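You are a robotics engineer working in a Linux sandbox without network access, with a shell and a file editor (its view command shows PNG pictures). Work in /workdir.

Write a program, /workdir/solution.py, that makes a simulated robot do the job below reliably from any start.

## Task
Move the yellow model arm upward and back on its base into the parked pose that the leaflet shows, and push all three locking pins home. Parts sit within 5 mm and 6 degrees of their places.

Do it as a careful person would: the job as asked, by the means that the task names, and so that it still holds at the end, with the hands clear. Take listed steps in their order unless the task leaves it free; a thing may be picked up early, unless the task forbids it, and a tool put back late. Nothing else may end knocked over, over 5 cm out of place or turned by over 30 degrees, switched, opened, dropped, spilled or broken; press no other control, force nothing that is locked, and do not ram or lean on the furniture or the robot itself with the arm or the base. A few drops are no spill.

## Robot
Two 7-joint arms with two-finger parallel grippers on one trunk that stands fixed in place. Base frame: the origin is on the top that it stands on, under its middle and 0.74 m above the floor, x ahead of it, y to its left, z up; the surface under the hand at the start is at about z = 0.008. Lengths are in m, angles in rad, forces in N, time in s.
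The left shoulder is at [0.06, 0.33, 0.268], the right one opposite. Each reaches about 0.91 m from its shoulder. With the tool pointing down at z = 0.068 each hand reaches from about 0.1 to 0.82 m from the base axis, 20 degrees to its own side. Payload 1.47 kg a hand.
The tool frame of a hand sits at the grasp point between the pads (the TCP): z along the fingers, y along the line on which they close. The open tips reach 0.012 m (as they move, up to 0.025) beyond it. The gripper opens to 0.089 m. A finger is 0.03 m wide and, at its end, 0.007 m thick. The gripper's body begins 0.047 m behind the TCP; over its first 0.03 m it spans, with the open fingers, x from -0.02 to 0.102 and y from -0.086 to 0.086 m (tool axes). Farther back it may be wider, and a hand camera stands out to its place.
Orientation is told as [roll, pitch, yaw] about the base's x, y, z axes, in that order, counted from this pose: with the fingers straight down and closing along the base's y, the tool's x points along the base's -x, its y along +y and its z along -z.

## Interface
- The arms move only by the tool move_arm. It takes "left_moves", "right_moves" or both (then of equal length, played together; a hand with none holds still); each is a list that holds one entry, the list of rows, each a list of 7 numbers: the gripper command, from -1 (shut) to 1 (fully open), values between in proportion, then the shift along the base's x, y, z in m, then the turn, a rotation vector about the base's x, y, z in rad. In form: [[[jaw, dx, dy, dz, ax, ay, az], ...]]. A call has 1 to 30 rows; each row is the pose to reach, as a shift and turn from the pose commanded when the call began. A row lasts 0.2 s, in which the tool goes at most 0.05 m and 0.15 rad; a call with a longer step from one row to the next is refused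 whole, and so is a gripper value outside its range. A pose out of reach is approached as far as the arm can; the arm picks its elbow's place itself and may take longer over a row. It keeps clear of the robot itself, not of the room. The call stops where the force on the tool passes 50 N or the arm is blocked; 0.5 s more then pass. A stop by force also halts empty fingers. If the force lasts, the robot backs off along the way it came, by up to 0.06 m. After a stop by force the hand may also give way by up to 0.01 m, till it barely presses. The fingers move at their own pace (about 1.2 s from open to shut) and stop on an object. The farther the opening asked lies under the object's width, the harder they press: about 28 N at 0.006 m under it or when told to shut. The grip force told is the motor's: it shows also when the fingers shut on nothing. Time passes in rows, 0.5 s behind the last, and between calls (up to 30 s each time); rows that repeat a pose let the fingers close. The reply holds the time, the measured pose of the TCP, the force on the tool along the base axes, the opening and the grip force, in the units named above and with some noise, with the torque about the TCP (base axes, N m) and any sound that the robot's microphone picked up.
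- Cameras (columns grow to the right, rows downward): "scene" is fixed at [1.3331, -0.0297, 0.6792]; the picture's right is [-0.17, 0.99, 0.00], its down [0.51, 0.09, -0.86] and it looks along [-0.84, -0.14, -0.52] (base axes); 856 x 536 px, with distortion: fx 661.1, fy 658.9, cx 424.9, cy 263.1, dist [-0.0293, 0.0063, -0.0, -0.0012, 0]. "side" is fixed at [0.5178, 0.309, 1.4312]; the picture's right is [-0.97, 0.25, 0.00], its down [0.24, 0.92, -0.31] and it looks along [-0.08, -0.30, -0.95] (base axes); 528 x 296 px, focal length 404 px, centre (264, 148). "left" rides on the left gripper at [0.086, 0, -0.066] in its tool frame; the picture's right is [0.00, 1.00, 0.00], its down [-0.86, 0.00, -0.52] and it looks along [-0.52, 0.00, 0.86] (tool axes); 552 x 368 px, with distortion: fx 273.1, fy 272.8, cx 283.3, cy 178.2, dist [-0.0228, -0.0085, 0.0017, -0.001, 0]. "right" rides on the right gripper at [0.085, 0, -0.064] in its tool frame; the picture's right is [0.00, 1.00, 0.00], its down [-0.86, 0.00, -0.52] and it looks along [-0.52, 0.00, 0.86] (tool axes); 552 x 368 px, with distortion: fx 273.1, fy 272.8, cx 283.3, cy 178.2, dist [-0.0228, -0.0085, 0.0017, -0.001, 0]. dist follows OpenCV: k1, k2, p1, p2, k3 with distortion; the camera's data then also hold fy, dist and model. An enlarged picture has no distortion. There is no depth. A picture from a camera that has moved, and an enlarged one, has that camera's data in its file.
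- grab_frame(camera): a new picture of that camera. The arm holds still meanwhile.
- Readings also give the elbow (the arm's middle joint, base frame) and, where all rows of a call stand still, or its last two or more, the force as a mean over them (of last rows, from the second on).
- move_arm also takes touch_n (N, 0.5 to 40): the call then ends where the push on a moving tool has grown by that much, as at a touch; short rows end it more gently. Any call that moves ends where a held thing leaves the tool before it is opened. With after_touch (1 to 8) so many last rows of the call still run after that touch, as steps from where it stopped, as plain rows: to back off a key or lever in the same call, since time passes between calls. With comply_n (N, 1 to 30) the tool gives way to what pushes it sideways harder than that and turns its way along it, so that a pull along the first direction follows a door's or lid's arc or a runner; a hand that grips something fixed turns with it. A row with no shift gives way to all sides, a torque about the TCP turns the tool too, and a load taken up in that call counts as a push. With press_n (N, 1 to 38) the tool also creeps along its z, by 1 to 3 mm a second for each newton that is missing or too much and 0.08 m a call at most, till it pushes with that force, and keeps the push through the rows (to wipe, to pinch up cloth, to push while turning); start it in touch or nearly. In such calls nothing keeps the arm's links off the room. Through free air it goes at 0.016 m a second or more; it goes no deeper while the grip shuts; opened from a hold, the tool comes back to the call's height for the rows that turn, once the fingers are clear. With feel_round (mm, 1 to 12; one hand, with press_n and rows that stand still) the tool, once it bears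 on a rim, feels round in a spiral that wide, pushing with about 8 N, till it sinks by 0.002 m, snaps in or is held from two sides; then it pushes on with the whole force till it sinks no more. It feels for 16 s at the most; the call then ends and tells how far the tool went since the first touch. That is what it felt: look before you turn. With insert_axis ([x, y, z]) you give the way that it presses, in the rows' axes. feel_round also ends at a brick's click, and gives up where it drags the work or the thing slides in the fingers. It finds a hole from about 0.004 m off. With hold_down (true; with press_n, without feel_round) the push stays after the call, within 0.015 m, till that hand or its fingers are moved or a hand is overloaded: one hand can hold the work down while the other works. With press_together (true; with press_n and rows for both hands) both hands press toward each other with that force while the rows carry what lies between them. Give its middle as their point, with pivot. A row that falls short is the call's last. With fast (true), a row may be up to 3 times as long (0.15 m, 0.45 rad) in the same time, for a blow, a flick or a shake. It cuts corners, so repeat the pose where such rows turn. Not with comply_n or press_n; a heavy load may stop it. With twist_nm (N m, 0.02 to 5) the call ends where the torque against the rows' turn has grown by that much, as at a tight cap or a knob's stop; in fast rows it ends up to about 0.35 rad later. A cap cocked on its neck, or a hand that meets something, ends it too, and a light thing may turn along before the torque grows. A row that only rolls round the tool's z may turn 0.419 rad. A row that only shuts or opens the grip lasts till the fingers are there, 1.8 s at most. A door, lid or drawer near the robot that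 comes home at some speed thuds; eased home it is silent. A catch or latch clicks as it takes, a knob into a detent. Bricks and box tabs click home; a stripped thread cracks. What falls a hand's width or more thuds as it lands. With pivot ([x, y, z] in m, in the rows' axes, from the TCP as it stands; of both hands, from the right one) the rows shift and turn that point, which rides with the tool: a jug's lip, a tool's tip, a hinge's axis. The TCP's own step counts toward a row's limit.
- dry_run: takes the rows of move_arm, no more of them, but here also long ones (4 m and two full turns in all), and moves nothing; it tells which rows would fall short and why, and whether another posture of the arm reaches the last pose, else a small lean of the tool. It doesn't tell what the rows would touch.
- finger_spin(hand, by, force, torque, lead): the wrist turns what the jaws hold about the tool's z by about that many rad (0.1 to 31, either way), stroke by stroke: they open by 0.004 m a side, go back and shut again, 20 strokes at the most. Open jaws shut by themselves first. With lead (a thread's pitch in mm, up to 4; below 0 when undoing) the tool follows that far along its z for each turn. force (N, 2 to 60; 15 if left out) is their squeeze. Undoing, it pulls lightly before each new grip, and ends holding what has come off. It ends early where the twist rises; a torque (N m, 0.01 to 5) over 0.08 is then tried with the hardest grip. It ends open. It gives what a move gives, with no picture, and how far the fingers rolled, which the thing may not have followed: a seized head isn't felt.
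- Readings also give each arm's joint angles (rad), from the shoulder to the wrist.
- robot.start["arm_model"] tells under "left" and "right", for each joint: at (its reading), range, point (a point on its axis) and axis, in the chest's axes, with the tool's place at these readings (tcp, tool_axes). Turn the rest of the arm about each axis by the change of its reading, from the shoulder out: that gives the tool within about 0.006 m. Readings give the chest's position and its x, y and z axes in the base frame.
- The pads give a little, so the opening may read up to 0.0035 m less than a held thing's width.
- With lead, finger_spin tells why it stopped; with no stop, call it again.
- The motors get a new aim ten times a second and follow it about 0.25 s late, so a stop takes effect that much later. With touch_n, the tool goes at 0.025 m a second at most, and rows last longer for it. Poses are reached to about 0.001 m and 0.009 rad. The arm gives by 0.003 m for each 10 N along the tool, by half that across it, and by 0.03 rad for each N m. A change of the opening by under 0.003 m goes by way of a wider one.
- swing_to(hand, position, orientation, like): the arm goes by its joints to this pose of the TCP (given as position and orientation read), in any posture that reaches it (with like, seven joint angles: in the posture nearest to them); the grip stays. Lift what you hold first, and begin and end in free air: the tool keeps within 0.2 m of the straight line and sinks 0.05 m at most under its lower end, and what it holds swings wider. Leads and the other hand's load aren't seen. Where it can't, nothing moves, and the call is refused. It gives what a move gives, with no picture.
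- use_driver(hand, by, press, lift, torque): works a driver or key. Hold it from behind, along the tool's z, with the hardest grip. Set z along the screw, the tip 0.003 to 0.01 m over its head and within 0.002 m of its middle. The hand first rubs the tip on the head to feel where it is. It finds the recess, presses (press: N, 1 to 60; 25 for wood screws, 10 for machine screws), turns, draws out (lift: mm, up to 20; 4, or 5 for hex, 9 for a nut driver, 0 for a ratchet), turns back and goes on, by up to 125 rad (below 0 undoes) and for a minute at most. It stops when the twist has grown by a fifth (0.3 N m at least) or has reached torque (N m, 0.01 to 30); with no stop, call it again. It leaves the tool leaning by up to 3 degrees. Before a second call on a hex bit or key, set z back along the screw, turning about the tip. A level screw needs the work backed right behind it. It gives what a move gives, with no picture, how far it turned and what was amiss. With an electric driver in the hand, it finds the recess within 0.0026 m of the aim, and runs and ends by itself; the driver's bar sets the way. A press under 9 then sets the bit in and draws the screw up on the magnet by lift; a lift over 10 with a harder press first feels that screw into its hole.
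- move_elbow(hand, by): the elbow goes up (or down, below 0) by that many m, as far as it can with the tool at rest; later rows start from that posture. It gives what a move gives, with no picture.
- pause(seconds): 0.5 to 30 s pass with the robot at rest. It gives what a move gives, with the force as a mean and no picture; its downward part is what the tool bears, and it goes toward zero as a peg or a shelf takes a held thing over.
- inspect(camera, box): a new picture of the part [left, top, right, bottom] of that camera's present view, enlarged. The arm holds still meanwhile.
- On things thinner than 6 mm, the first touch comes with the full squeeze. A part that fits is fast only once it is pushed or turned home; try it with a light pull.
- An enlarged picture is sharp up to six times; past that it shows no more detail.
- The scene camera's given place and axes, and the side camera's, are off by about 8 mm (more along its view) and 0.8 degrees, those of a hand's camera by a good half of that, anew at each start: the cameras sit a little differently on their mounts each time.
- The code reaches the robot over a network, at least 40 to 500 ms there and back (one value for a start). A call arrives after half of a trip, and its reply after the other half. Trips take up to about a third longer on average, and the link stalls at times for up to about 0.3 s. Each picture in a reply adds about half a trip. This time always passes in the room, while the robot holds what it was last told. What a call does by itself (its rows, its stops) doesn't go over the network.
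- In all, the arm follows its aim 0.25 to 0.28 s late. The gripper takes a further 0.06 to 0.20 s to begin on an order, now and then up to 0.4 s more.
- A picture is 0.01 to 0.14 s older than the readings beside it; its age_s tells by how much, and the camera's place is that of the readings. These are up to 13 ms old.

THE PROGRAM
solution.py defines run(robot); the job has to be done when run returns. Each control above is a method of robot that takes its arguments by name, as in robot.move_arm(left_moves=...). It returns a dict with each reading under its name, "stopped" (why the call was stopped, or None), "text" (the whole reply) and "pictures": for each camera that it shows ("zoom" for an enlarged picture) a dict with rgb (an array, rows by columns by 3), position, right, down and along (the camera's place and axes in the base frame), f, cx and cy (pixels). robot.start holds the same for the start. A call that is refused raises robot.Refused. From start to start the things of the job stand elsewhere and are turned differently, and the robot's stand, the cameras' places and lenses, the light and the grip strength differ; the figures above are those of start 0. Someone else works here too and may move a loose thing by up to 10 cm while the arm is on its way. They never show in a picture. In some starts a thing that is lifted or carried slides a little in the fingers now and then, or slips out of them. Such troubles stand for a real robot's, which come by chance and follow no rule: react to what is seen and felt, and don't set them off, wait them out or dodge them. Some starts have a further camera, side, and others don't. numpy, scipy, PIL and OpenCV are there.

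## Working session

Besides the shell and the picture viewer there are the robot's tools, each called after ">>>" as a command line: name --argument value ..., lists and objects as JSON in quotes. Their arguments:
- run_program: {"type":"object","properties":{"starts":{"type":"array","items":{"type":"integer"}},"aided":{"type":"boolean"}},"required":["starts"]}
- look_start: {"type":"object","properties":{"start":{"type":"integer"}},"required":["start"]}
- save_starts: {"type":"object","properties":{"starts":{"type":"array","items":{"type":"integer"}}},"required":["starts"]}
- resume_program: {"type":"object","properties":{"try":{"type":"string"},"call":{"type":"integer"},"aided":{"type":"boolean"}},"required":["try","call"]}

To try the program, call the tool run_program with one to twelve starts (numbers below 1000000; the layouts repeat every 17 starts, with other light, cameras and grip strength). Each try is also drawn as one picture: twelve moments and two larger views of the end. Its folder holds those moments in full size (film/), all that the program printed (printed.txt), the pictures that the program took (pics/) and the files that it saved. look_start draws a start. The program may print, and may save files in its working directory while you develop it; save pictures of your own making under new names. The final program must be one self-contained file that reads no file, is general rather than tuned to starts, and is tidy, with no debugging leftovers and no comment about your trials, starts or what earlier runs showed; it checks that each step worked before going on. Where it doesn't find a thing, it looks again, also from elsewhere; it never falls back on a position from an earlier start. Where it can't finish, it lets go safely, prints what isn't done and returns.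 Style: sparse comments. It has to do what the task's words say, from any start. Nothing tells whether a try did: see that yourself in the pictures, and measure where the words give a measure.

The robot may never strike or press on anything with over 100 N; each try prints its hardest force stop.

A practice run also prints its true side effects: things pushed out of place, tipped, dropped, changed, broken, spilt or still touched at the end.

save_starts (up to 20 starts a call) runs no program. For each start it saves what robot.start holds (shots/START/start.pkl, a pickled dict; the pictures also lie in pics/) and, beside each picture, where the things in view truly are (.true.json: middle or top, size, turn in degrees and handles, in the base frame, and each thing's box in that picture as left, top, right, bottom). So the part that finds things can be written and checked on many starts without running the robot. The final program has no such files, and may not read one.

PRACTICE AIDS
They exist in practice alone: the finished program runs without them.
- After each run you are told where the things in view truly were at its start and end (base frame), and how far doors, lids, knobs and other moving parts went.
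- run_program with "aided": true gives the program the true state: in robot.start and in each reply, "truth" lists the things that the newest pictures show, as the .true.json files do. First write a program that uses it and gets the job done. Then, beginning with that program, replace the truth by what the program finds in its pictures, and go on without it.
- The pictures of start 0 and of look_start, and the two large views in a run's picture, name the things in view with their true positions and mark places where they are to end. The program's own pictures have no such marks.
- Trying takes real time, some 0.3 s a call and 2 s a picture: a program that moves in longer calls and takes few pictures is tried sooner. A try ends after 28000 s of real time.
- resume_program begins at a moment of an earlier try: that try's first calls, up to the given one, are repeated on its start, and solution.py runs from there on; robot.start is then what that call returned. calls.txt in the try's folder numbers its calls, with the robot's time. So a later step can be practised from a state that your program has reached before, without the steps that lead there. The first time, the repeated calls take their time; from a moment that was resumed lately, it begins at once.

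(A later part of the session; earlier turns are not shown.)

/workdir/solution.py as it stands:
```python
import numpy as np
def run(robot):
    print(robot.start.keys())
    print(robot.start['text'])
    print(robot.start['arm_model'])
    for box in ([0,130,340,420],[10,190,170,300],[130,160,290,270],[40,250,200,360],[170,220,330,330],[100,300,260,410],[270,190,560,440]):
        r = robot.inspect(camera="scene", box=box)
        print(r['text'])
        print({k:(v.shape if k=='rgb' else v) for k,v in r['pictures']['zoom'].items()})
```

View /workdir/pics/sheet0.png

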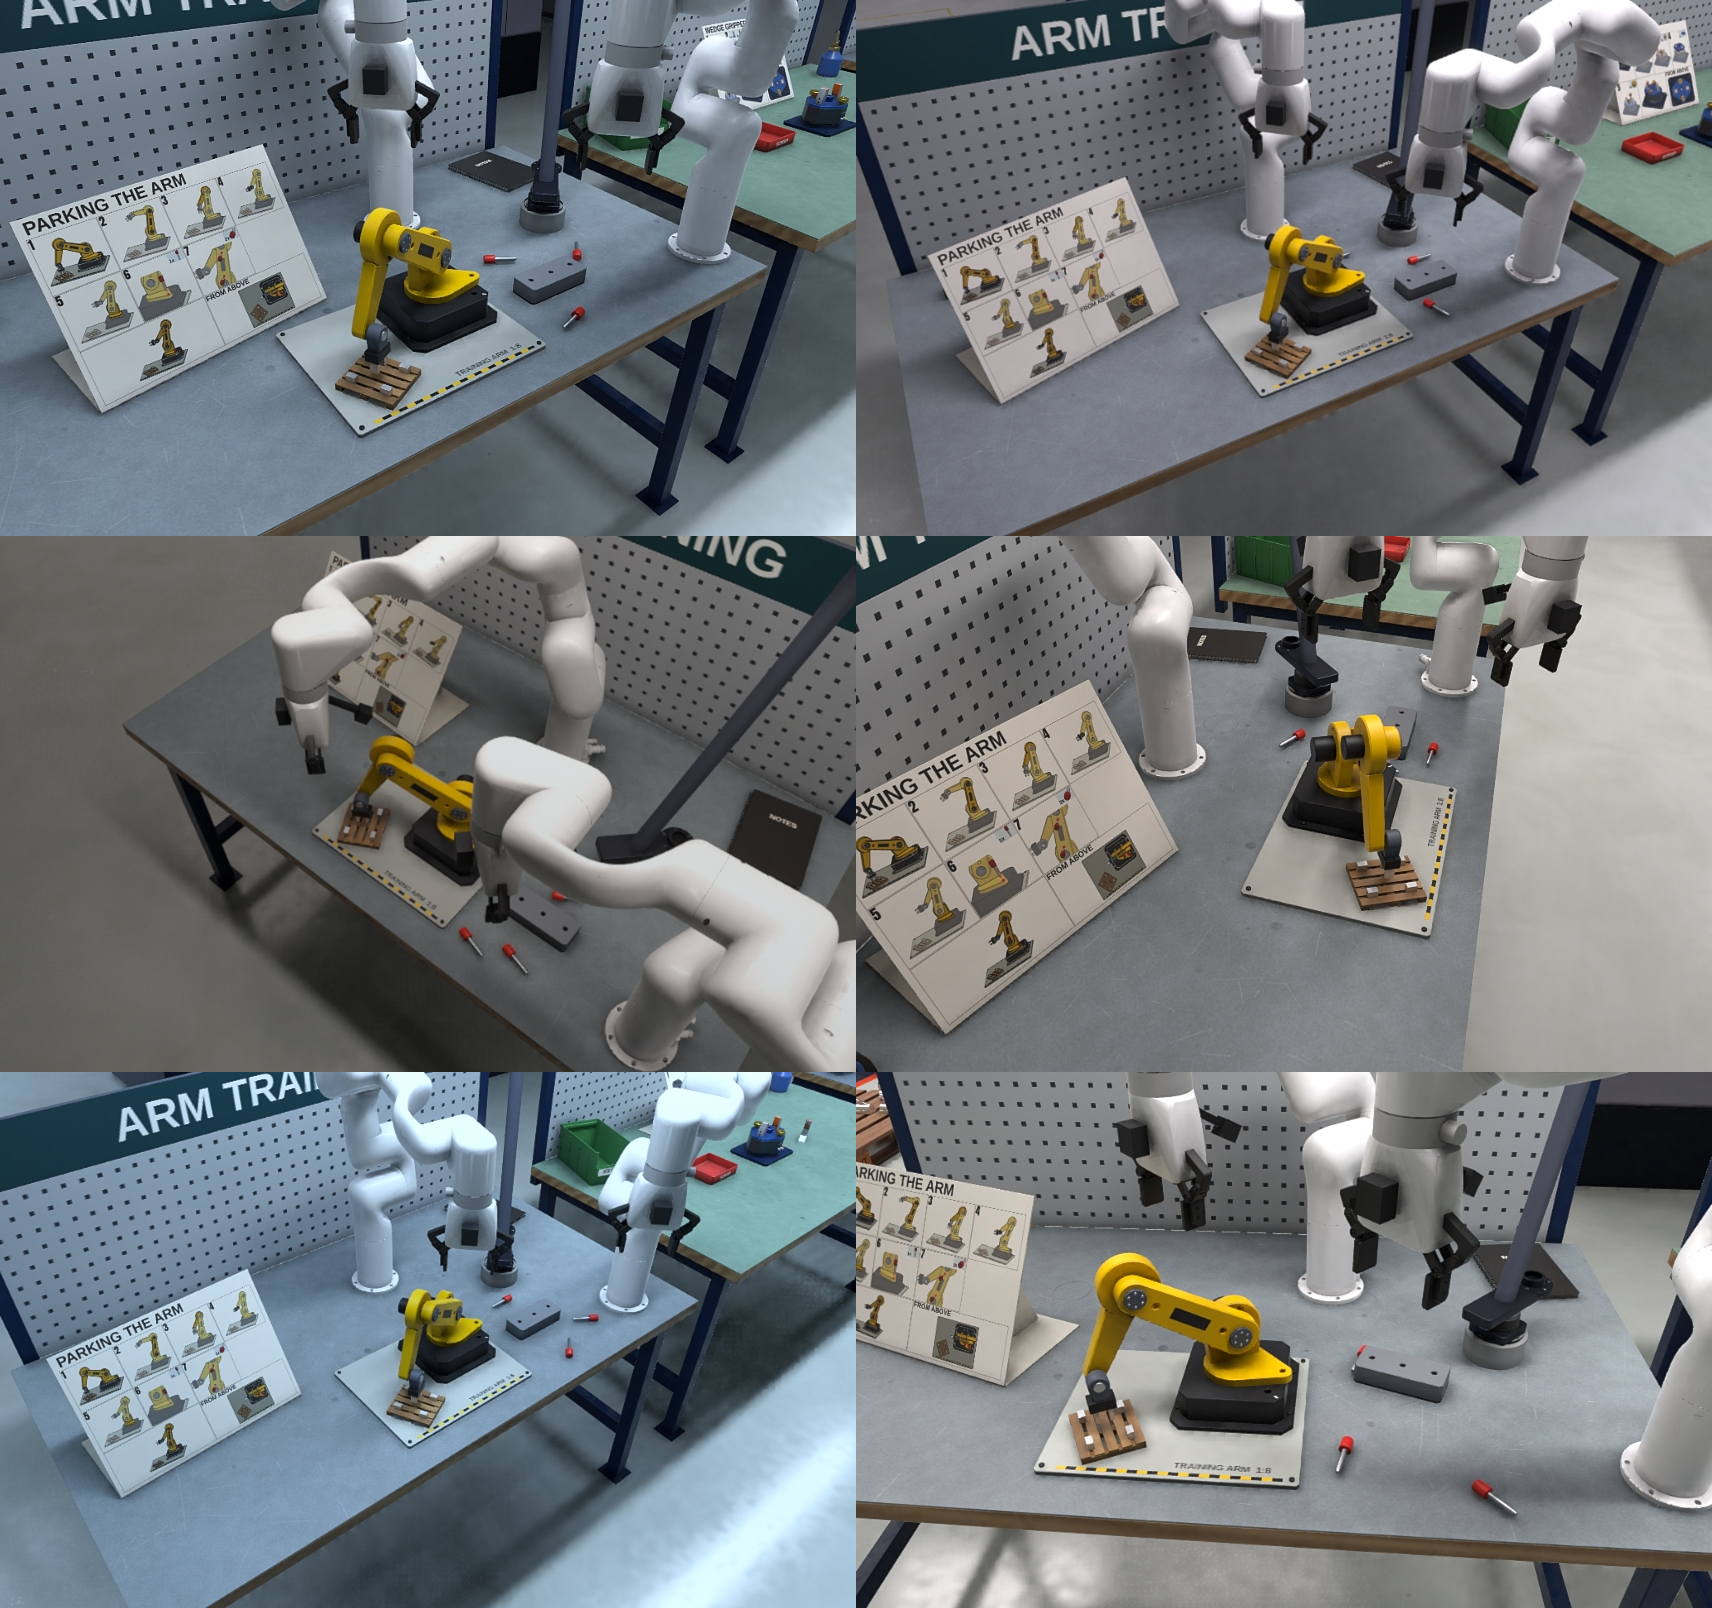

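View /workdir/pics/sheet1.png

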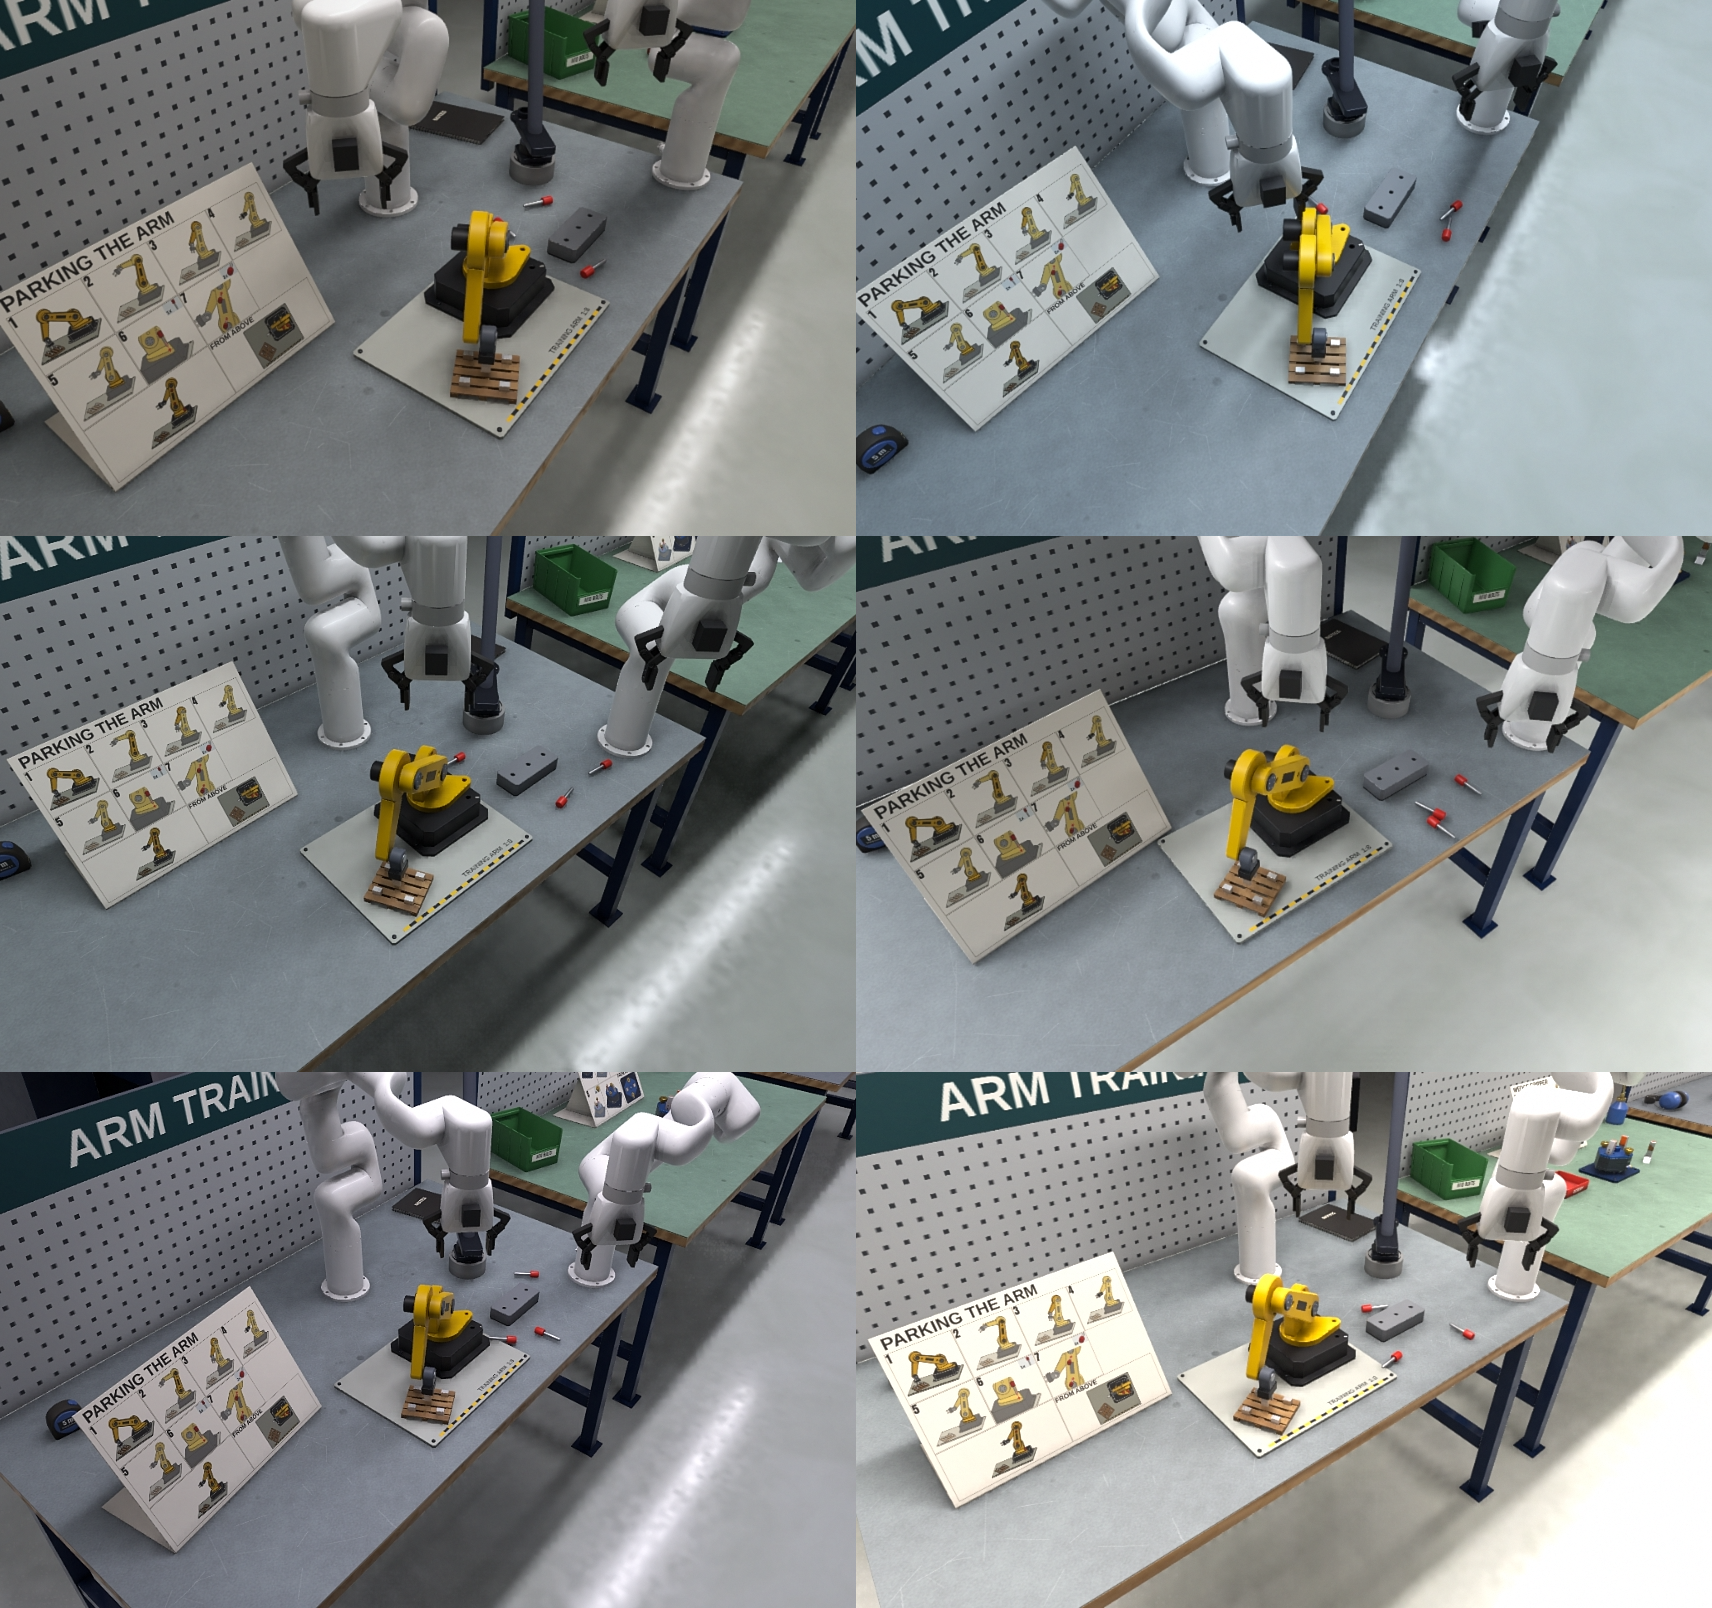

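View /workdir/pics/sheet2.png

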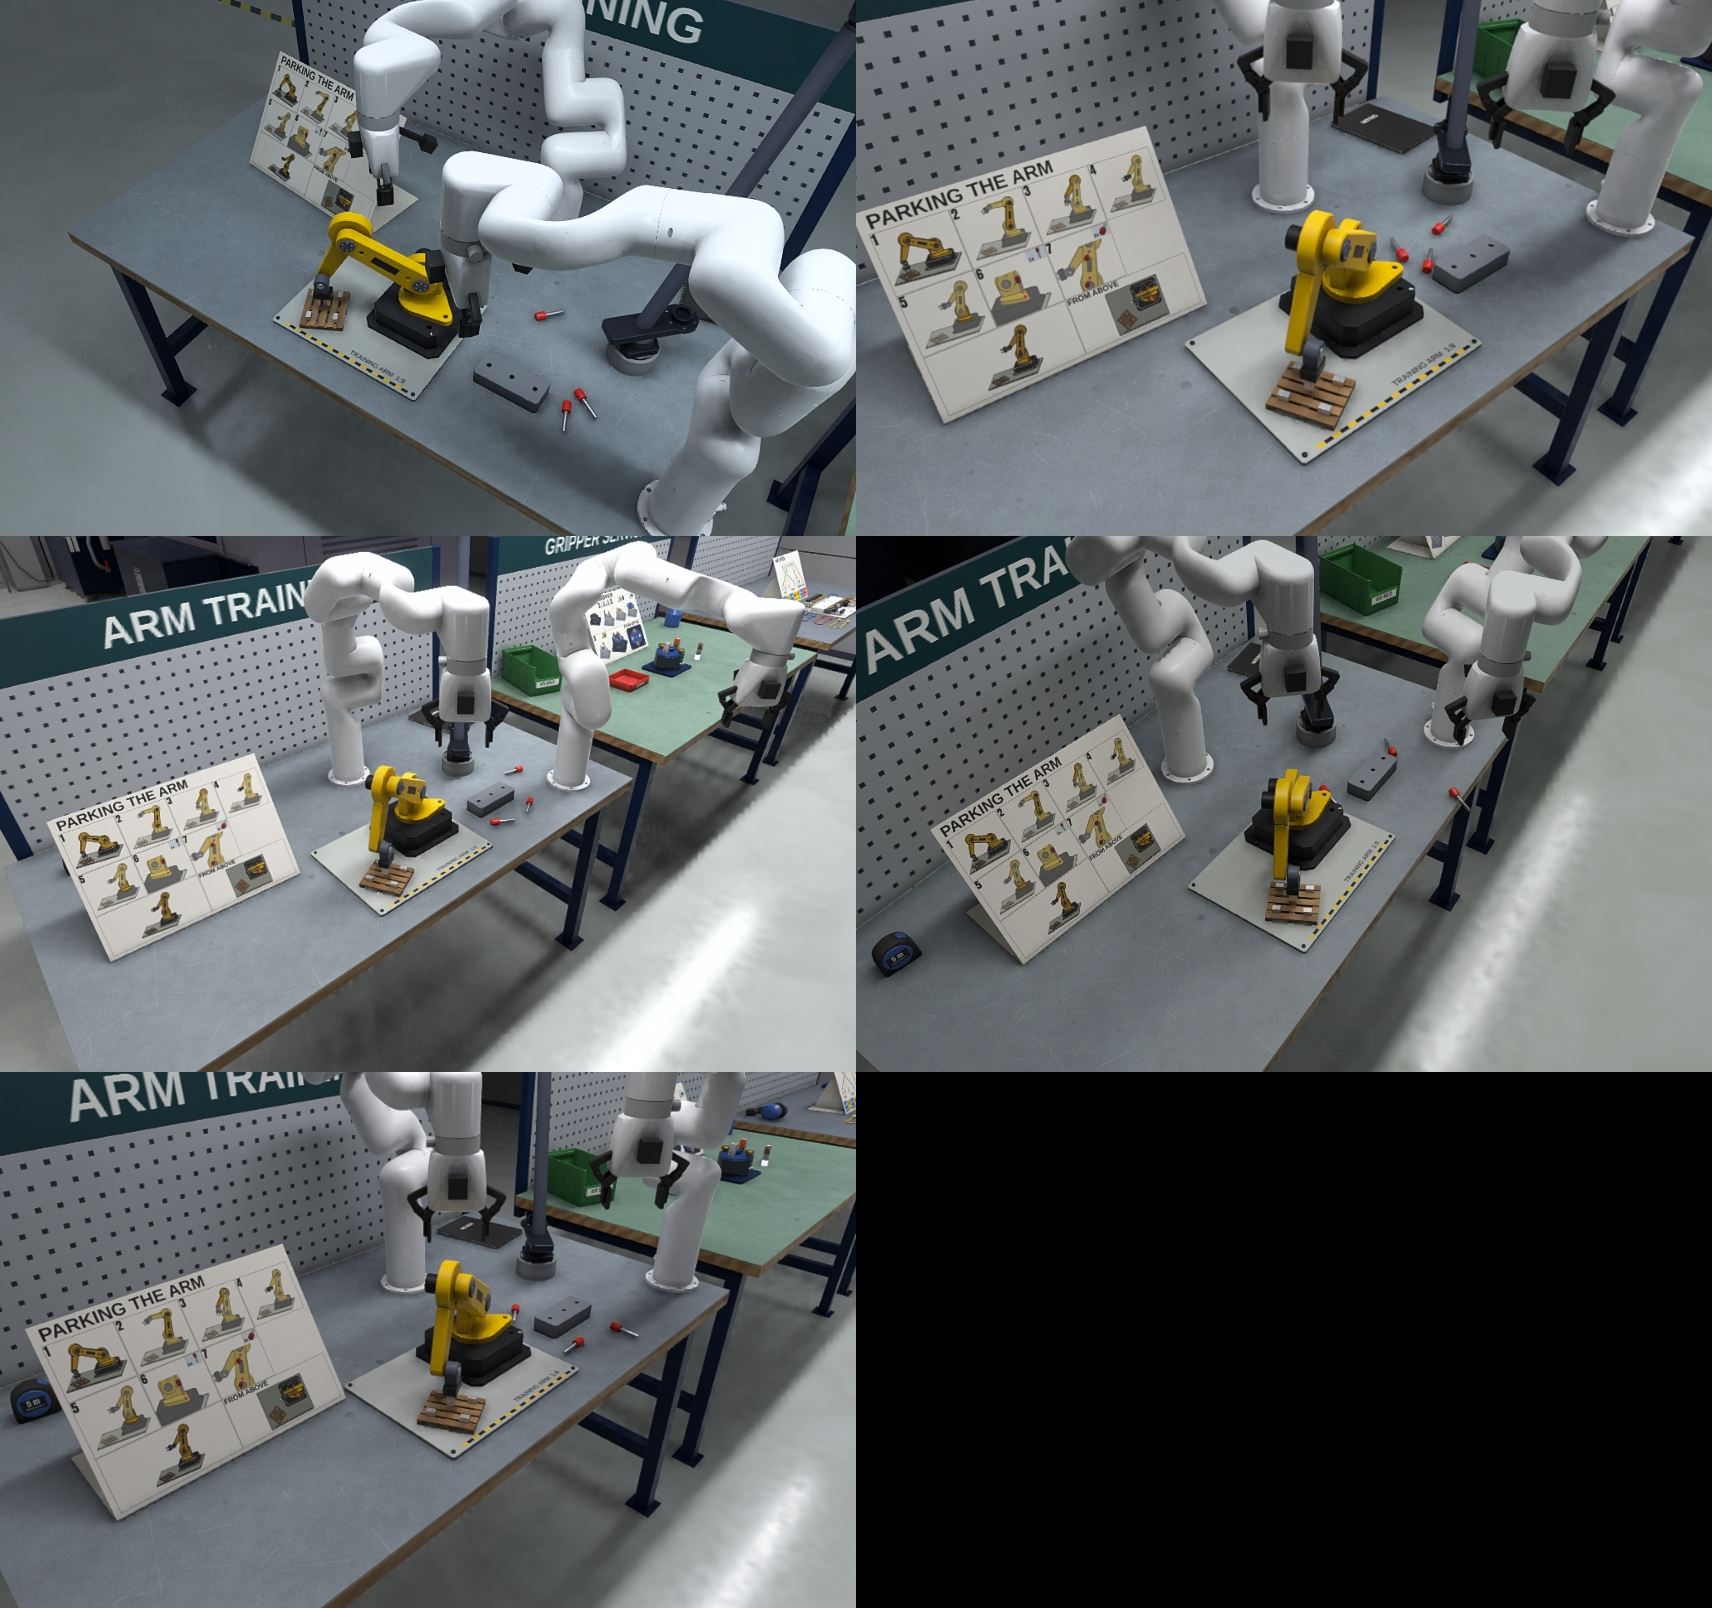

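```bash
mkdir -p /workdir/dev; cd /workdir/dev; cat > xlib.py <<'EOF'
import numpy as np, pickle, time
from scipy.spatial.transform import Rotation as Rot
R0=np.diag([-1.,1,-1])
def unit(v): v=np.asarray(v,float); return v/np.linalg.norm(v)
def rv(v): return Rot.from_rotvec(v).as_matrix()
def logr(R): return Rot.from_matrix(R).as_rotvec()
def rpy2R(o): return Rot.from_euler('xyz',o).as_matrix()@R0
def R2rpy(R): return Rot.from_matrix(R@R0).as_euler('xyz')
def frame(z,x):
    z=unit(z); x=np.asarray(x,float); x=unit(x-z*(x@z)); return np.column_stack([x,np.cross(z,x),z])
CAMP=np.array([0.086,0,-0.066]); CAMR=np.column_stack([[0,1,0],[-0.856,0,-0.517],[-0.517,0,0.856]])
def campose(eye,target,up):
    a=unit(np.asarray(target)-np.asarray(eye)); d=-np.asarray(up,float); d=unit(d-a*(d@a))
    Rc=np.column_stack([np.cross(d,a),d,a]); R=Rc@np.linalg.inv(CAMR); u,_,vt=np.linalg.svd(R); R=u@vt
    return np.asarray(eye)-R@CAMP,R
class X:
    def __init__(s,robot):
        s.r=robot; s.last=robot.start; s.cmd={}; s.jaw={}; s.log=[]
        for h in('left','right'):
            s.cmd[h]=s.pose(h); s.jaw[h]=1. if s.last[h+'_width']>0.085 else -1.
    def pose(s,h): return np.array(s.last[h+'_position']),rpy2R(s.last[h+'_orientation'])
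    def show(s,h,tag=''):
        l=s.last
        print(tag,'t',l['time_s'],h,l[h+'_position'],l[h+'_orientation'],'F',l[h+'_ft_force'],'T',l[h+'_ft_torque'],'w',l[h+'_width'],l[h+'_grasp_force'],'stop',l['stopped'],'q',l[h+'_joint angles'])
    def path(s,h,poses,jaw=None,step=0.04,astep=0.13,verbose=False,**kw):
        if jaw is not None: s.jaw[h]=jaw
        p,R=s.cmd[h]; pts=[]
        for q,Q in poses:
            q=np.asarray(q,float); w=logr(Q@R.T)
            n=max(1,int(np.ceil(max(np.linalg.norm(q-p)/step,np.linalg.norm(w)/astep)-1e-6)))
            pts+=[(p+(q-p)*k/n,rv(w*k/n)@R) for k in range(1,n+1)]; p,R=q,Q
        while pts:
            part,pts=pts[:30],pts[30:]; p,R=s.cmd[h]
            rows=[[float(s.jaw[h]),*map(float,q-p),*map(float,logr(Q@R.T))] for q,Q in part]
            s.last=s.r.move_arm(**{h+'_moves':[rows]},**kw)
            if verbose: print(s.last['text'])
            s.cmd[h]=part[-1]
            if s.last['stopped'] or kw.get('press_n') or kw.get('comply_n'):
                s.cmd[h]=s.pose(h)
                if s.last['stopped']: print('STOP',s.last['stopped']); return False
        return True
    def go(s,h,p,R=None,**kw):
        return s.path(h,[(p,s.cmd[h][1] if R is None else R)],**kw)
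    def grip(s,h,jaw): return s.path(h,[s.cmd[h]],jaw=jaw)
    def snap(s,cam,box=None,tag=''):
        r=s.r.grab_frame(camera=cam) if box is None else s.r.inspect(camera=cam,box=[int(b) for b in box])
        pic=r['pictures'][cam if box is None else 'zoom']
        s.log.append(dict(tag=tag,cam=cam,box=box,pic=pic,state={k:v for k,v in s.last.items() if k not in('pictures','arm_model')},truth=r.get('truth')))
        return pic
    def save(s,name='log.pkl'): pickle.dump(s.log,open(name,'wb'))
EOF
cat > e1.py <<'EOF'
def run(robot):
    x=X(robot)
    O=np.array([0.396,-0.184,0]); ex=unit([1,-1,0]); ey=unit([1,1,0]); ez=np.array([0,0,1.])
    p,R=x.pose('right')
    x.go('right',p+[0,0,0.1],verbose=True); print(x.last.keys(), x.last['pictures'].keys())
    # leaflet from the front
    n=np.array([np.cos(np.radians(56)),np.sin(np.radians(56)),0])
    t=robot.start['truth']; print([ (a['name'],a['centre'],a.get('yaw')) for a in t])
    L=np.array([0.502,-0.579,0.133]); nn=unit(n*np.cos(0.6)+ez*np.sin(0.6))
    p,R=campose(L+nn*0.36,L,ez); print(p,R2rpy(R))
    d=robot.dry_run(right_moves=[[[1,*(p-x.cmd['right'][0]),*logr(R@x.cmd['right'][1].T)]]]); print(d['text'], d.keys())
    p,R=campose(L+unit(n*0.4+ez)*0.42,L,-n); print(p,R2rpy(R))
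    d=robot.dry_run(right_moves=[[[1,*(p-x.cmd['right'][0]),*logr(R@x.cmd['right'][1].T)]]]); print(d['text'])
    for box in ([95,300,235,390],[100,310,215,385],[50,265,140,350],[215,165,300,230],[165,180,250,240],[110,195,195,255],[40,215,130,290],[225,270,320,335],[170,235,260,300],[120,260,210,325]):
        x.snap('scene',box,'leaf')
    x.save()
EOF
cat > mk.sh <<'EOF'
#!/bin/bash
cd /workdir/dev; cat "$@" > ../solution.py
EOF
chmod +x mk.sh; ./mk.sh xlib.py e1.py
```

```text
(no output)
```

>>> run_program --starts '[0]' --aided true

```text
start 0: the program ran to its end; ended at 2 s after 13 calls; force stops 0; side effects: none; picture: runs/003_start0/film.png
truly, at the start (base frame, m): locking pin middle [0.124, 0.075, 0.009], turned 90.0 degrees; locking pin middle [0.189, -0.079, 0.009], turned 14.0 degrees; locking pin middle [0.374, 0.063, 0.009], turned -119.0 degrees; model upper arm middle [0.46, -0.19, 0.172], turned to -55.0 degrees (shut -55.0, open 18.0); model forearm middle [0.538, -0.245, 0.196], turned to -98.0 degrees (shut -148.0, open -60.0); model turret middle [0.39, -0.192, 0.1], turned to 28.0 degrees (shut -40.0, open 60.0); locking pin rack middle [0.262, 0.021, 0.017], turned 135.0 degrees; model wrist middle [0.593, -0.233, 0.08], turned to -27.0 degrees (shut -50.0, open 35.0); leaflet middle [0.502, -0.579, 0.133], turned 146.0 degrees
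truly, at the end (base frame, m): locking pin middle [0.124, 0.075, 0.009], turned 90.0 degrees; locking pin middle [0.189, -0.079, 0.009], turned 14.0 degrees; locking pin middle [0.374, 0.063, 0.009], turned -119.0 degrees; model upper arm middle [0.46, -0.19, 0.172], turned to -55.0 degrees (shut -55.0, open 18.0); model forearm middle [0.538, -0.245, 0.196], turned to -98.0 degrees (shut -148.0, open -60.0); locking pin rack middle [0.262, 0.021, 0.017], turned 135.0 degrees; model turret middle [0.39, -0.192, 0.1], turned to 28.0 degrees (shut -40.0, open 60.0); model wrist middle [0.593, -0.233, 0.08], turned to -27.0 degrees (shut -50.0, open 35.0)
truly, parts that move: model upper arm turns from -55 (shut) to 18 (open) degrees: -55 at the start, -55 to -55 on the way, -55 at the end; model forearm turns from -148 (shut) to -60 (open) degrees: -98 at the start, -98 to -98 on the way, -98 at the end; model turret turns from -40 (shut) to 60 (open) degrees: 28 at the start, 28 to 28 on the way, 28 at the end; model wrist turns from -50 (shut) to 35 (open) degrees: -27 at the start, -27 to -27 on the way, -27 at the end
time_s: 1.2
left_position: [0.3804, 0.0931, 0.3096]
left_orientation: [0.0, 0.0, 0.0]
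left_ft_force: [0.4, -1.5, 0.1]
left_ft_torque: [0.01, -0.01, 0.0]
left_width: 0.0889
left_grasp_force: 0.0
left_joint angles: [0.822, -0.278, -0.162, 2.089, -0.045, 1.326, -2.464]
left_elbow: [0.0466, 0.3561, 0.5629]
right_position: [0.3797, -0.264, 0.4281]
right_orientation: [0.0, -0.002, 0.0]
right_ft_force: [-0.9, 0.0, -0.8]
right_ft_torque: [0.05, -0.02, 0.02]
right_width: 0.0888
right_grasp_force: 0.1
right_joint angles: [1.115, -0.59, -0.572, 1.88, -0.312, 1.765, -2.581]
right_elbow: [0.0305, -0.4563, 0.5373]
right joints allow a turn about the tool's z of: [6.283, -1.396]
chest position: [-0.0002, -0.0, 0.268]
chest axes: [[1.0, 0.0, 0.0], [0.0, 1.0, 0.0], [0.0, 0.0, 1.0]]
dict_keys(['stopped', 'text', 'time_s', 'left_position', 'left_orientation', 'left_ft_force', 'left_ft_torque', 'left_width', 'left_grasp_force', 'left_joint angles', 'left_elbow', 'right_position', 'right_orientation', 'right_ft_force', 'right_ft_torque', 'right_width', 'right_grasp_force', 'right_joint angles', 'right_elbow', "right joints allow a turn about the tool's z of", 'chest position', 'chest axes', 'truth', 'pictures']) dict_keys([])
[('locking pin', [0.124, 0.075, 0.009], 90.0), ('locking pin', [0.189, -0.079, 0.009], 14.0), ('locking pin', [0.374, 0.063, 0.009], -119.0), ('model upper arm', [0.46, -0.19, 0.172], None), ('model forearm', [0.538, -0.245, 0.196], None), ('model turret', [0.39, -0.192, 0.1], None), ('locking pin rack', [0.262, 0.021, 0.017], 135.0), ('model wrist', [0.593, -0.233, 0.08], None), ('leaflet', [0.502, -0.579, 0.133], 146.0)]
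[ 0.63402396 -0.38326643  0.24667143] [-4.77395901e-15  1.51413127e+00  9.77384381e-01]
right hand would fall short: row 1 (row 1: the arm would meet the robot's body; short by 0.15 m and 0.803 rad; no clear posture reaches the last pose from here; it does with the tool turned by [-0.017, -0.017, 0.524] rad about the base axes) dict_keys(['stopped', 'text', 'right hand would fall short', 'truth', 'pictures'])
[ 0.58876353 -0.45036778  0.41455671] [1.66533454e-16 9.23841321e-01 9.77384381e-01]
right hand would fall short: row 1 (row 1: joint 7 at its end (1 is at the shoulder); short by 0.127 m and 0.593 rad; no clear posture reaches the last pose from here; it does with the tool turned by [-0.087, -0.122, 0.209] rad about the base axes)
```

```bash
cd /workdir/dev; ls ../runs/003_start0; cat > leaf.py <<'EOF'
import pickle,numpy as np,cv2,json
log=pickle.load(open('../runs/003_start0/log.pkl','rb'))
j=json.load(open('../runs/002_start0/pics/001_zoom.json')); print(j)
K=lambda p:np.array([[p['f'],0,p['cx']],[0,p['f'],p['cy']],[0,0,1]])
uv=np.array([[50,172],[517,28],[634,312],[221,523]],float)
n=(np.linalg.inv(K(j))@np.c_[uv,np.ones(4)].T).T[:,:2]
from scipy.optimize import minimize_scalar
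def err(h):
    P=np.array([[0,0,0],[.42,0,0],[.42,h,0],[0,h,0]],float)
    ok,r,t=cv2.solvePnP(P,n,np.eye(3),None,flags=cv2.SOLVEPNP_IPPE)
    q,_=cv2.projectPoints(P,r,t,np.eye(3),None); return np.abs(q[:,0]-n).max()*j['f']
h=minimize_scalar(err,bounds=(.2,.4),method='bounded'); print(h.x,h.fun); h=h.x
S=8000
H=cv2.getPerspectiveTransform(n.astype('f'),np.array([[0,0],[.42,0],[.42,h],[0,h]],'f')*S)
out=np.zeros((int(h*S),int(.42*S),3),np.uint8)
for l in log:
    p=l['pic']; M=H@np.linalg.inv(K(p))
    w=cv2.warpPerspective(p['rgb'],M,out.shape[1::-1],flags=cv2.INTER_CUBIC); m=cv2.warpPerspective(np.ones(p['rgb'].shape[:2],np.uint8),M,out.shape[1::-1])
    m=cv2.erode(m,np.ones((7,7)))>0
    out[m]=w[m]
out=np.clip(out*1.35,0,255).astype(np.uint8)
cv2.imwrite('../pics/leaf_full.png',out[...,::-1])
cv2.imwrite('../pics/leaf.png',cv2.resize(out,None,fx=.5,fy=.5,interpolation=cv2.INTER_AREA)[...,::-1])
EOF
python3 leaf.py
```

```text
calls.txt
film
film.png
log.pkl
pics
printed.txt
solution.py
{'position': [1.3331, -0.0297, 0.6792], 'right': [-0.1667, 0.986, 0.0], 'down': [0.5086, 0.086, -0.8567], 'along': [-0.8447, -0.1428, -0.5158], 'f': 1205.9, 'cx': 813.5, 'cy': 246.1, 'age_s': 0.099}
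0.3036232578680508 0.17800085056485554
```

View /workdir/pics/leaf.png

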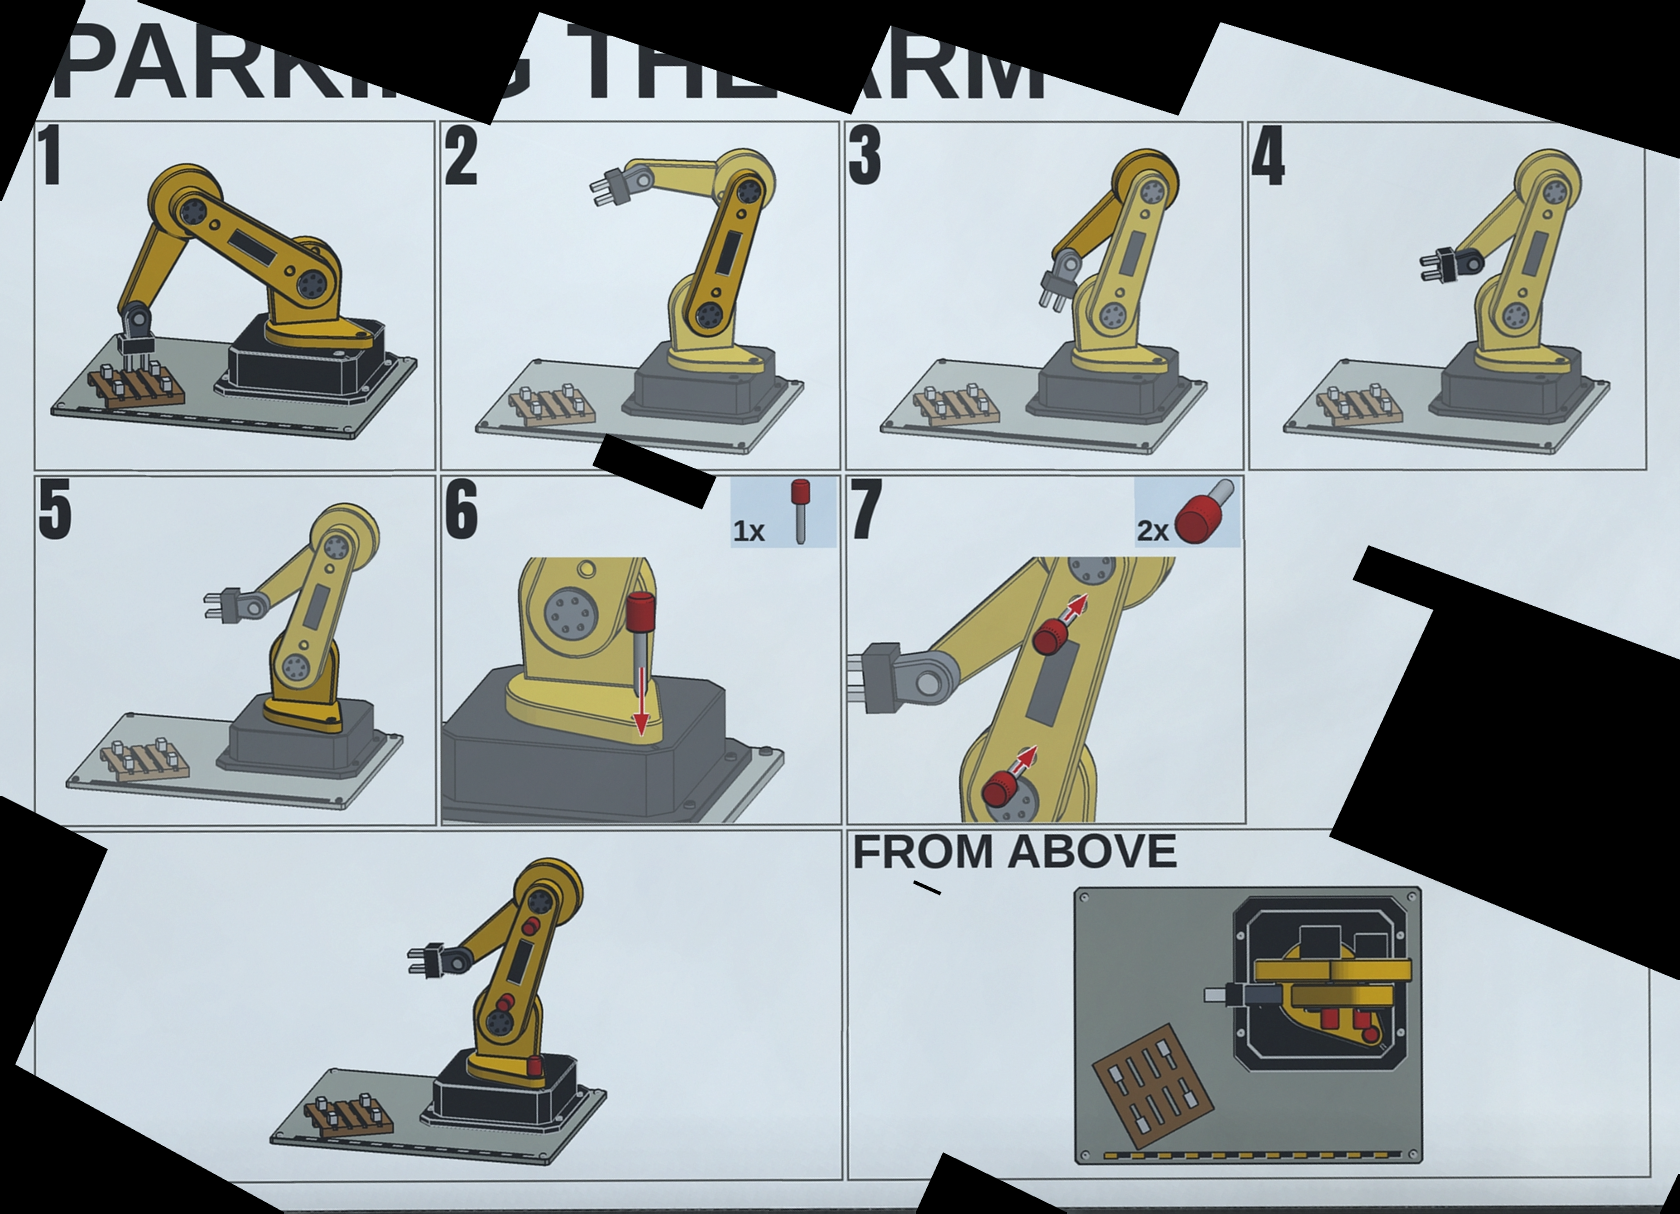

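```bash
cd /workdir/dev; cat > e2.py <<'EOF'
def run(robot):
    x=X(robot)
    O=np.array([0.396,-0.184,0]); ez=np.array([0,0,1.])
    a=np.radians(-17); tx=np.array([np.cos(a),np.sin(a),0]); ty=np.cross(ez,tx)
    for box in ([240,0,420,170],[420,0,660,260],[170,160,480,430],[200,160,350,260],[330,200,460,290],[320,260,460,370],[195,270,310,400],[460,340,680,460]):
        x.snap('scene',box,'sc')
    p,R=x.pose('right')
    x.go('right',[0.35,-0.45,0.45])
    def view(az,el,d,T,zooms=True):
        az=np.radians(az); el=np.radians(el)
        u=np.array([np.cos(az)*np.cos(el),np.sin(az)*np.cos(el),np.sin(el)])
        p,R=campose(T+u*d,T,np.array([-np.cos(az)*np.sin(el),-np.sin(az)*np.sin(el),np.cos(el)])*UP)
        d=robot.dry_run(left_moves=[[[1,*(p-x.cmd['left'][0]),*logr(R@x.cmd['left'][1].T)]]]); print(p,R2rpy(R),d['text'])
        if 'would fall short' in d['text']:
            try:
                x.last=robot.swing_to(hand='left',position=list(p),orientation=list(R2rpy(R))); x.cmd['left']=(p,R)
            except robot.Refused as e: print('refused',e); return
        else: x.path('left',[(p,R),(p,R),(p,R)])
        x.last=robot.pause(seconds=0.5)
        x.show('left')
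        x.snap('left',None,'v'); x.snap('left',[138,60,414,244],'v')
    T=O+tx*0.07+ez*0.14
    UP=1
    view(130,60,0.40,T)
    view(100,50,0.36,T)
    view(73,40,0.33,T)
    x.snap('scene',None,'sc')
    view(73,20,0.30,T)
    x.snap('scene',None,'sc')
    view(50,35,0.33,T)
    view(100,25,0.30,T)
    view(90,70,0.36,T)
    x.save()
EOF
./mk.sh xlib.py e2.py
```

```text
(no output)
```

>>> run_program --starts '[5]' --aided true

```text
start 5: the program ran to its end; ended at 26 s after 43 calls; force stops 0; side effects: none; picture: runs/004_start5/film.png
truly, at the start (base frame, m): locking pin middle [0.193, -0.123, 0.009], turned -65.0 degrees; locking pin middle [0.277, 0.203, 0.009], turned -3.0 degrees; locking pin middle [0.37, 0.019, 0.009], turned -58.0 degrees; model forearm middle [0.538, -0.245, 0.196], turned to -98.0 degrees (shut -148.0, open -60.0); model upper arm middle [0.46, -0.19, 0.172], turned to -55.0 degrees (shut -55.0, open 18.0); model turret middle [0.39, -0.192, 0.1], turned to 28.0 degrees (shut -40.0, open 60.0); model wrist middle [0.593, -0.233, 0.08], turned to -27.0 degrees (shut -50.0, open 35.0); locking pin rack middle [0.177, -0.047, 0.017], turned 116.0 degrees
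truly, at the end (base frame, m): locking pin middle [0.193, -0.123, 0.009], turned -65.0 degrees; locking pin middle [0.277, 0.203, 0.009], turned -3.0 degrees; locking pin middle [0.37, 0.019, 0.009], turned -58.0 degrees; model upper arm middle [0.46, -0.19, 0.172], turned to -55.0 degrees (shut -55.0, open 18.0); model forearm middle [0.538, -0.245, 0.196], turned to -98.0 degrees (shut -148.0, open -60.0); model turret middle [0.39, -0.192, 0.1], turned to 28.0 degrees (shut -40.0, open 60.0); model wrist middle [0.593, -0.233, 0.08], turned to -27.0 degrees (shut -50.0, open 35.0)
truly, parts that move: model forearm turns from -148 (shut) to -60 (open) degrees: -98 at the start, -98 to -98 on the way, -98 at the end; model upper arm turns from -55 (shut) to 18 (open) degrees: -55 at the start, -55 to -55 on the way, -55 at the end; model turret turns from -40 (shut) to 60 (open) degrees: 28 at the start, 28 to 28 on the way, 28 at the end; model wrist turns from -50 (shut) to 35 (open) degrees: -27 at the start, -27 to -27 on the way, -27 at the end
STOP stopped in row 7 (right hand): the arm was blocked (upper arm on something outside); the commanded pose is now the measured one
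[ 0.34484582 -0.06372526  0.37923231] [4.44089210e-16 1.06693372e+00 2.26892803e+00] every row is in reach
 t 9.4 left [0.3444, -0.0639, 0.3793] [-0.005, 1.067, 2.265] F [0.4, 0.2, -0.3] T [-0.03, 0.02, -0.01] w 0.0891 0.0 stop None q [0.55, -0.541, 0.524, 2.567, 0.918, 0.009, -0.627]
[ 0.4287737  -0.01069172  0.31305271] [1.11022302e-16 1.24146664e+00 1.74532925e+00] every row is in reach
 t 12.8 left [0.4281, -0.01, 0.3136] [0.004, 1.241, 1.747] F [0.2, 0.0, -0.1] T [-0.04, 0.02, -0.01] w 0.0891 0.1 stop None q [1.906, -0.934, -1.162, 2.564, 0.67, 0.047, -1.58]
[ 0.52166222 -0.01239866  0.25697239] [-1.11022302e-16  1.41599957e+00  1.27409035e+00] every row is in reach
 t 15.8 left [0.5212, -0.0121, 0.2571] [0.019, 1.417, 1.295] F [0.5, 0.5, 0.6] T [-0.02, 0.0, 0.01] w 0.0891 0.2 stop None q [2.327, -1.168, -1.717, 1.923, 0.377, 0.82, -1.789]
[ 0.52157562 -0.01268191  0.17096505] [-3.14159265  1.37652723 -1.8675023 ] every row is in reach
 t 18.7 left [0.5215, -0.0128, 0.1711] [-3.129, 1.379, -1.855] F [-0.6, 0.7, 0.0] T [0.02, -0.01, 0.02] w 0.0891 0.0 stop None q [2.37, -1.573, -1.84, 1.836, 0.401, 0.906, -2.077]
[ 0.59810273 -0.04338694  0.23902263] [5.27355937e-15 1.50326603e+00 8.72664626e-01] left hand would fall short: row 1 (row 1: joint 1 at its end (1 is at the shoulder); short by 0.004 m and 0.017 rad; no clear posture reaches the last pose from here; it does with the tool turned by [-0.017, -0.017, 0.262] rad about the base axes)
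refused it found no way there; nothing moved
[ 0.42871786 -0.01037505  0.18832605] [-3.14159265  1.4637937  -1.3962634 ] every row is in reach
 t 21.8 left [0.4288, -0.0105, 0.1882] [3.121, 1.466, -1.414] F [0.4, -0.6, 0.1] T [0.01, 0.01, 0.02] w 0.0891 0.1 stop None q [2.014, -1.868, -1.702, 2.602, 0.579, -0.112, -2.424]
[ 0.46294133 -0.07875625  0.36991347] [1.11022302e-16 8.92400794e-01 1.57079633e+00] every row is in reach
 t 25.4 left [0.4626, -0.0794, 0.3696] [0.004, 0.893, 1.573] F [0.1, -0.8, 0.4] T [-0.03, 0.01, 0.01] w 0.0891 0.0 stop None q [2.059, -0.264, -1.346, 1.984, 0.654, 0.733, -1.314]
```

```bash
cd /workdir/dev; cat > sheet.py <<'EOF'
import pickle,sys,numpy as np,cv2
def sheet(ims,out,cols=2,w=856,h=571):
    rows=(len(ims)+cols-1)//cols
    S=np.zeros((rows*h,cols*w,3),np.uint8)
    for i,im in enumerate(ims):
        k=min(w/im.shape[1],h/im.shape[0]); im=cv2.resize(im,None,fx=k,fy=k,interpolation=cv2.INTER_CUBIC if k>1 else cv2.INTER_AREA)[:h,:w]
        S[(i//cols)*h:(i//cols)*h+im.shape[0],(i%cols)*w:(i%cols)*w+im.shape[1]]=im
    cv2.imwrite(out,S[...,::-1])
if __name__=='__main__':
    log=pickle.load(open(sys.argv[1],'rb'))
    if len(sys.argv)<3:
        for i,l in enumerate(log): print(i,l['tag'],l['cam'],l['box'],l['pic']['rgb'].shape,l['pic']['f'])
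    else:
        sheet([log[int(i)]['pic']['rgb'] for i in sys.argv[2].split(',')],'/workdir/pics/s.png' if len(sys.argv)<4 else '/workdir/pics/'+sys.argv[3])
EOF
python3 sheet.py ../runs/004_start5/log.pkl; python3 sheet.py ../runs/004_start5/log.pkl 0,1,2,7,14,17 s1.png;  python3 sheet.py ../runs/004_start5/log.pkl 8,9,13,16,19,21 s2.png
```

```text
0 sc scene [240, 0, 420, 170] (537, 856, 3) 2199.7
1 sc scene [420, 0, 660, 260] (537, 856, 3) 1438.2
2 sc scene [170, 160, 480, 430] (537, 856, 3) 1390.6
3 sc scene [200, 160, 350, 260] (537, 856, 3) 3759.0
4 sc scene [330, 200, 460, 290] (537, 856, 3) 4188.6
5 sc scene [320, 260, 460, 370] (537, 856, 3) 3424.7
6 sc scene [195, 270, 310, 400] (537, 856, 3) 2889.2
7 sc scene [460, 340, 680, 460] (537, 856, 3) 2718.3
8 v left None (368, 552, 3) 273.1
9 v left [138, 60, 414, 244] (372, 552, 3) 538.7
10 v left None (368, 552, 3) 273.1
11 v left [138, 60, 414, 244] (372, 552, 3) 538.7
12 v left None (368, 552, 3) 273.1
13 v left [138, 60, 414, 244] (372, 552, 3) 538.7
14 sc scene None (536, 856, 3) 704.8
15 v left None (368, 552, 3) 273.1
16 v left [138, 60, 414, 244] (372, 552, 3) 538.7
17 sc scene None (536, 856, 3) 704.8
18 v left None (368, 552, 3) 273.1
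19 v left [138, 60, 414, 244] (372, 552, 3) 538.7
20 v left None (368, 552, 3) 273.1
21 v left [138, 60, 414, 244] (372, 552, 3) 538.7
```

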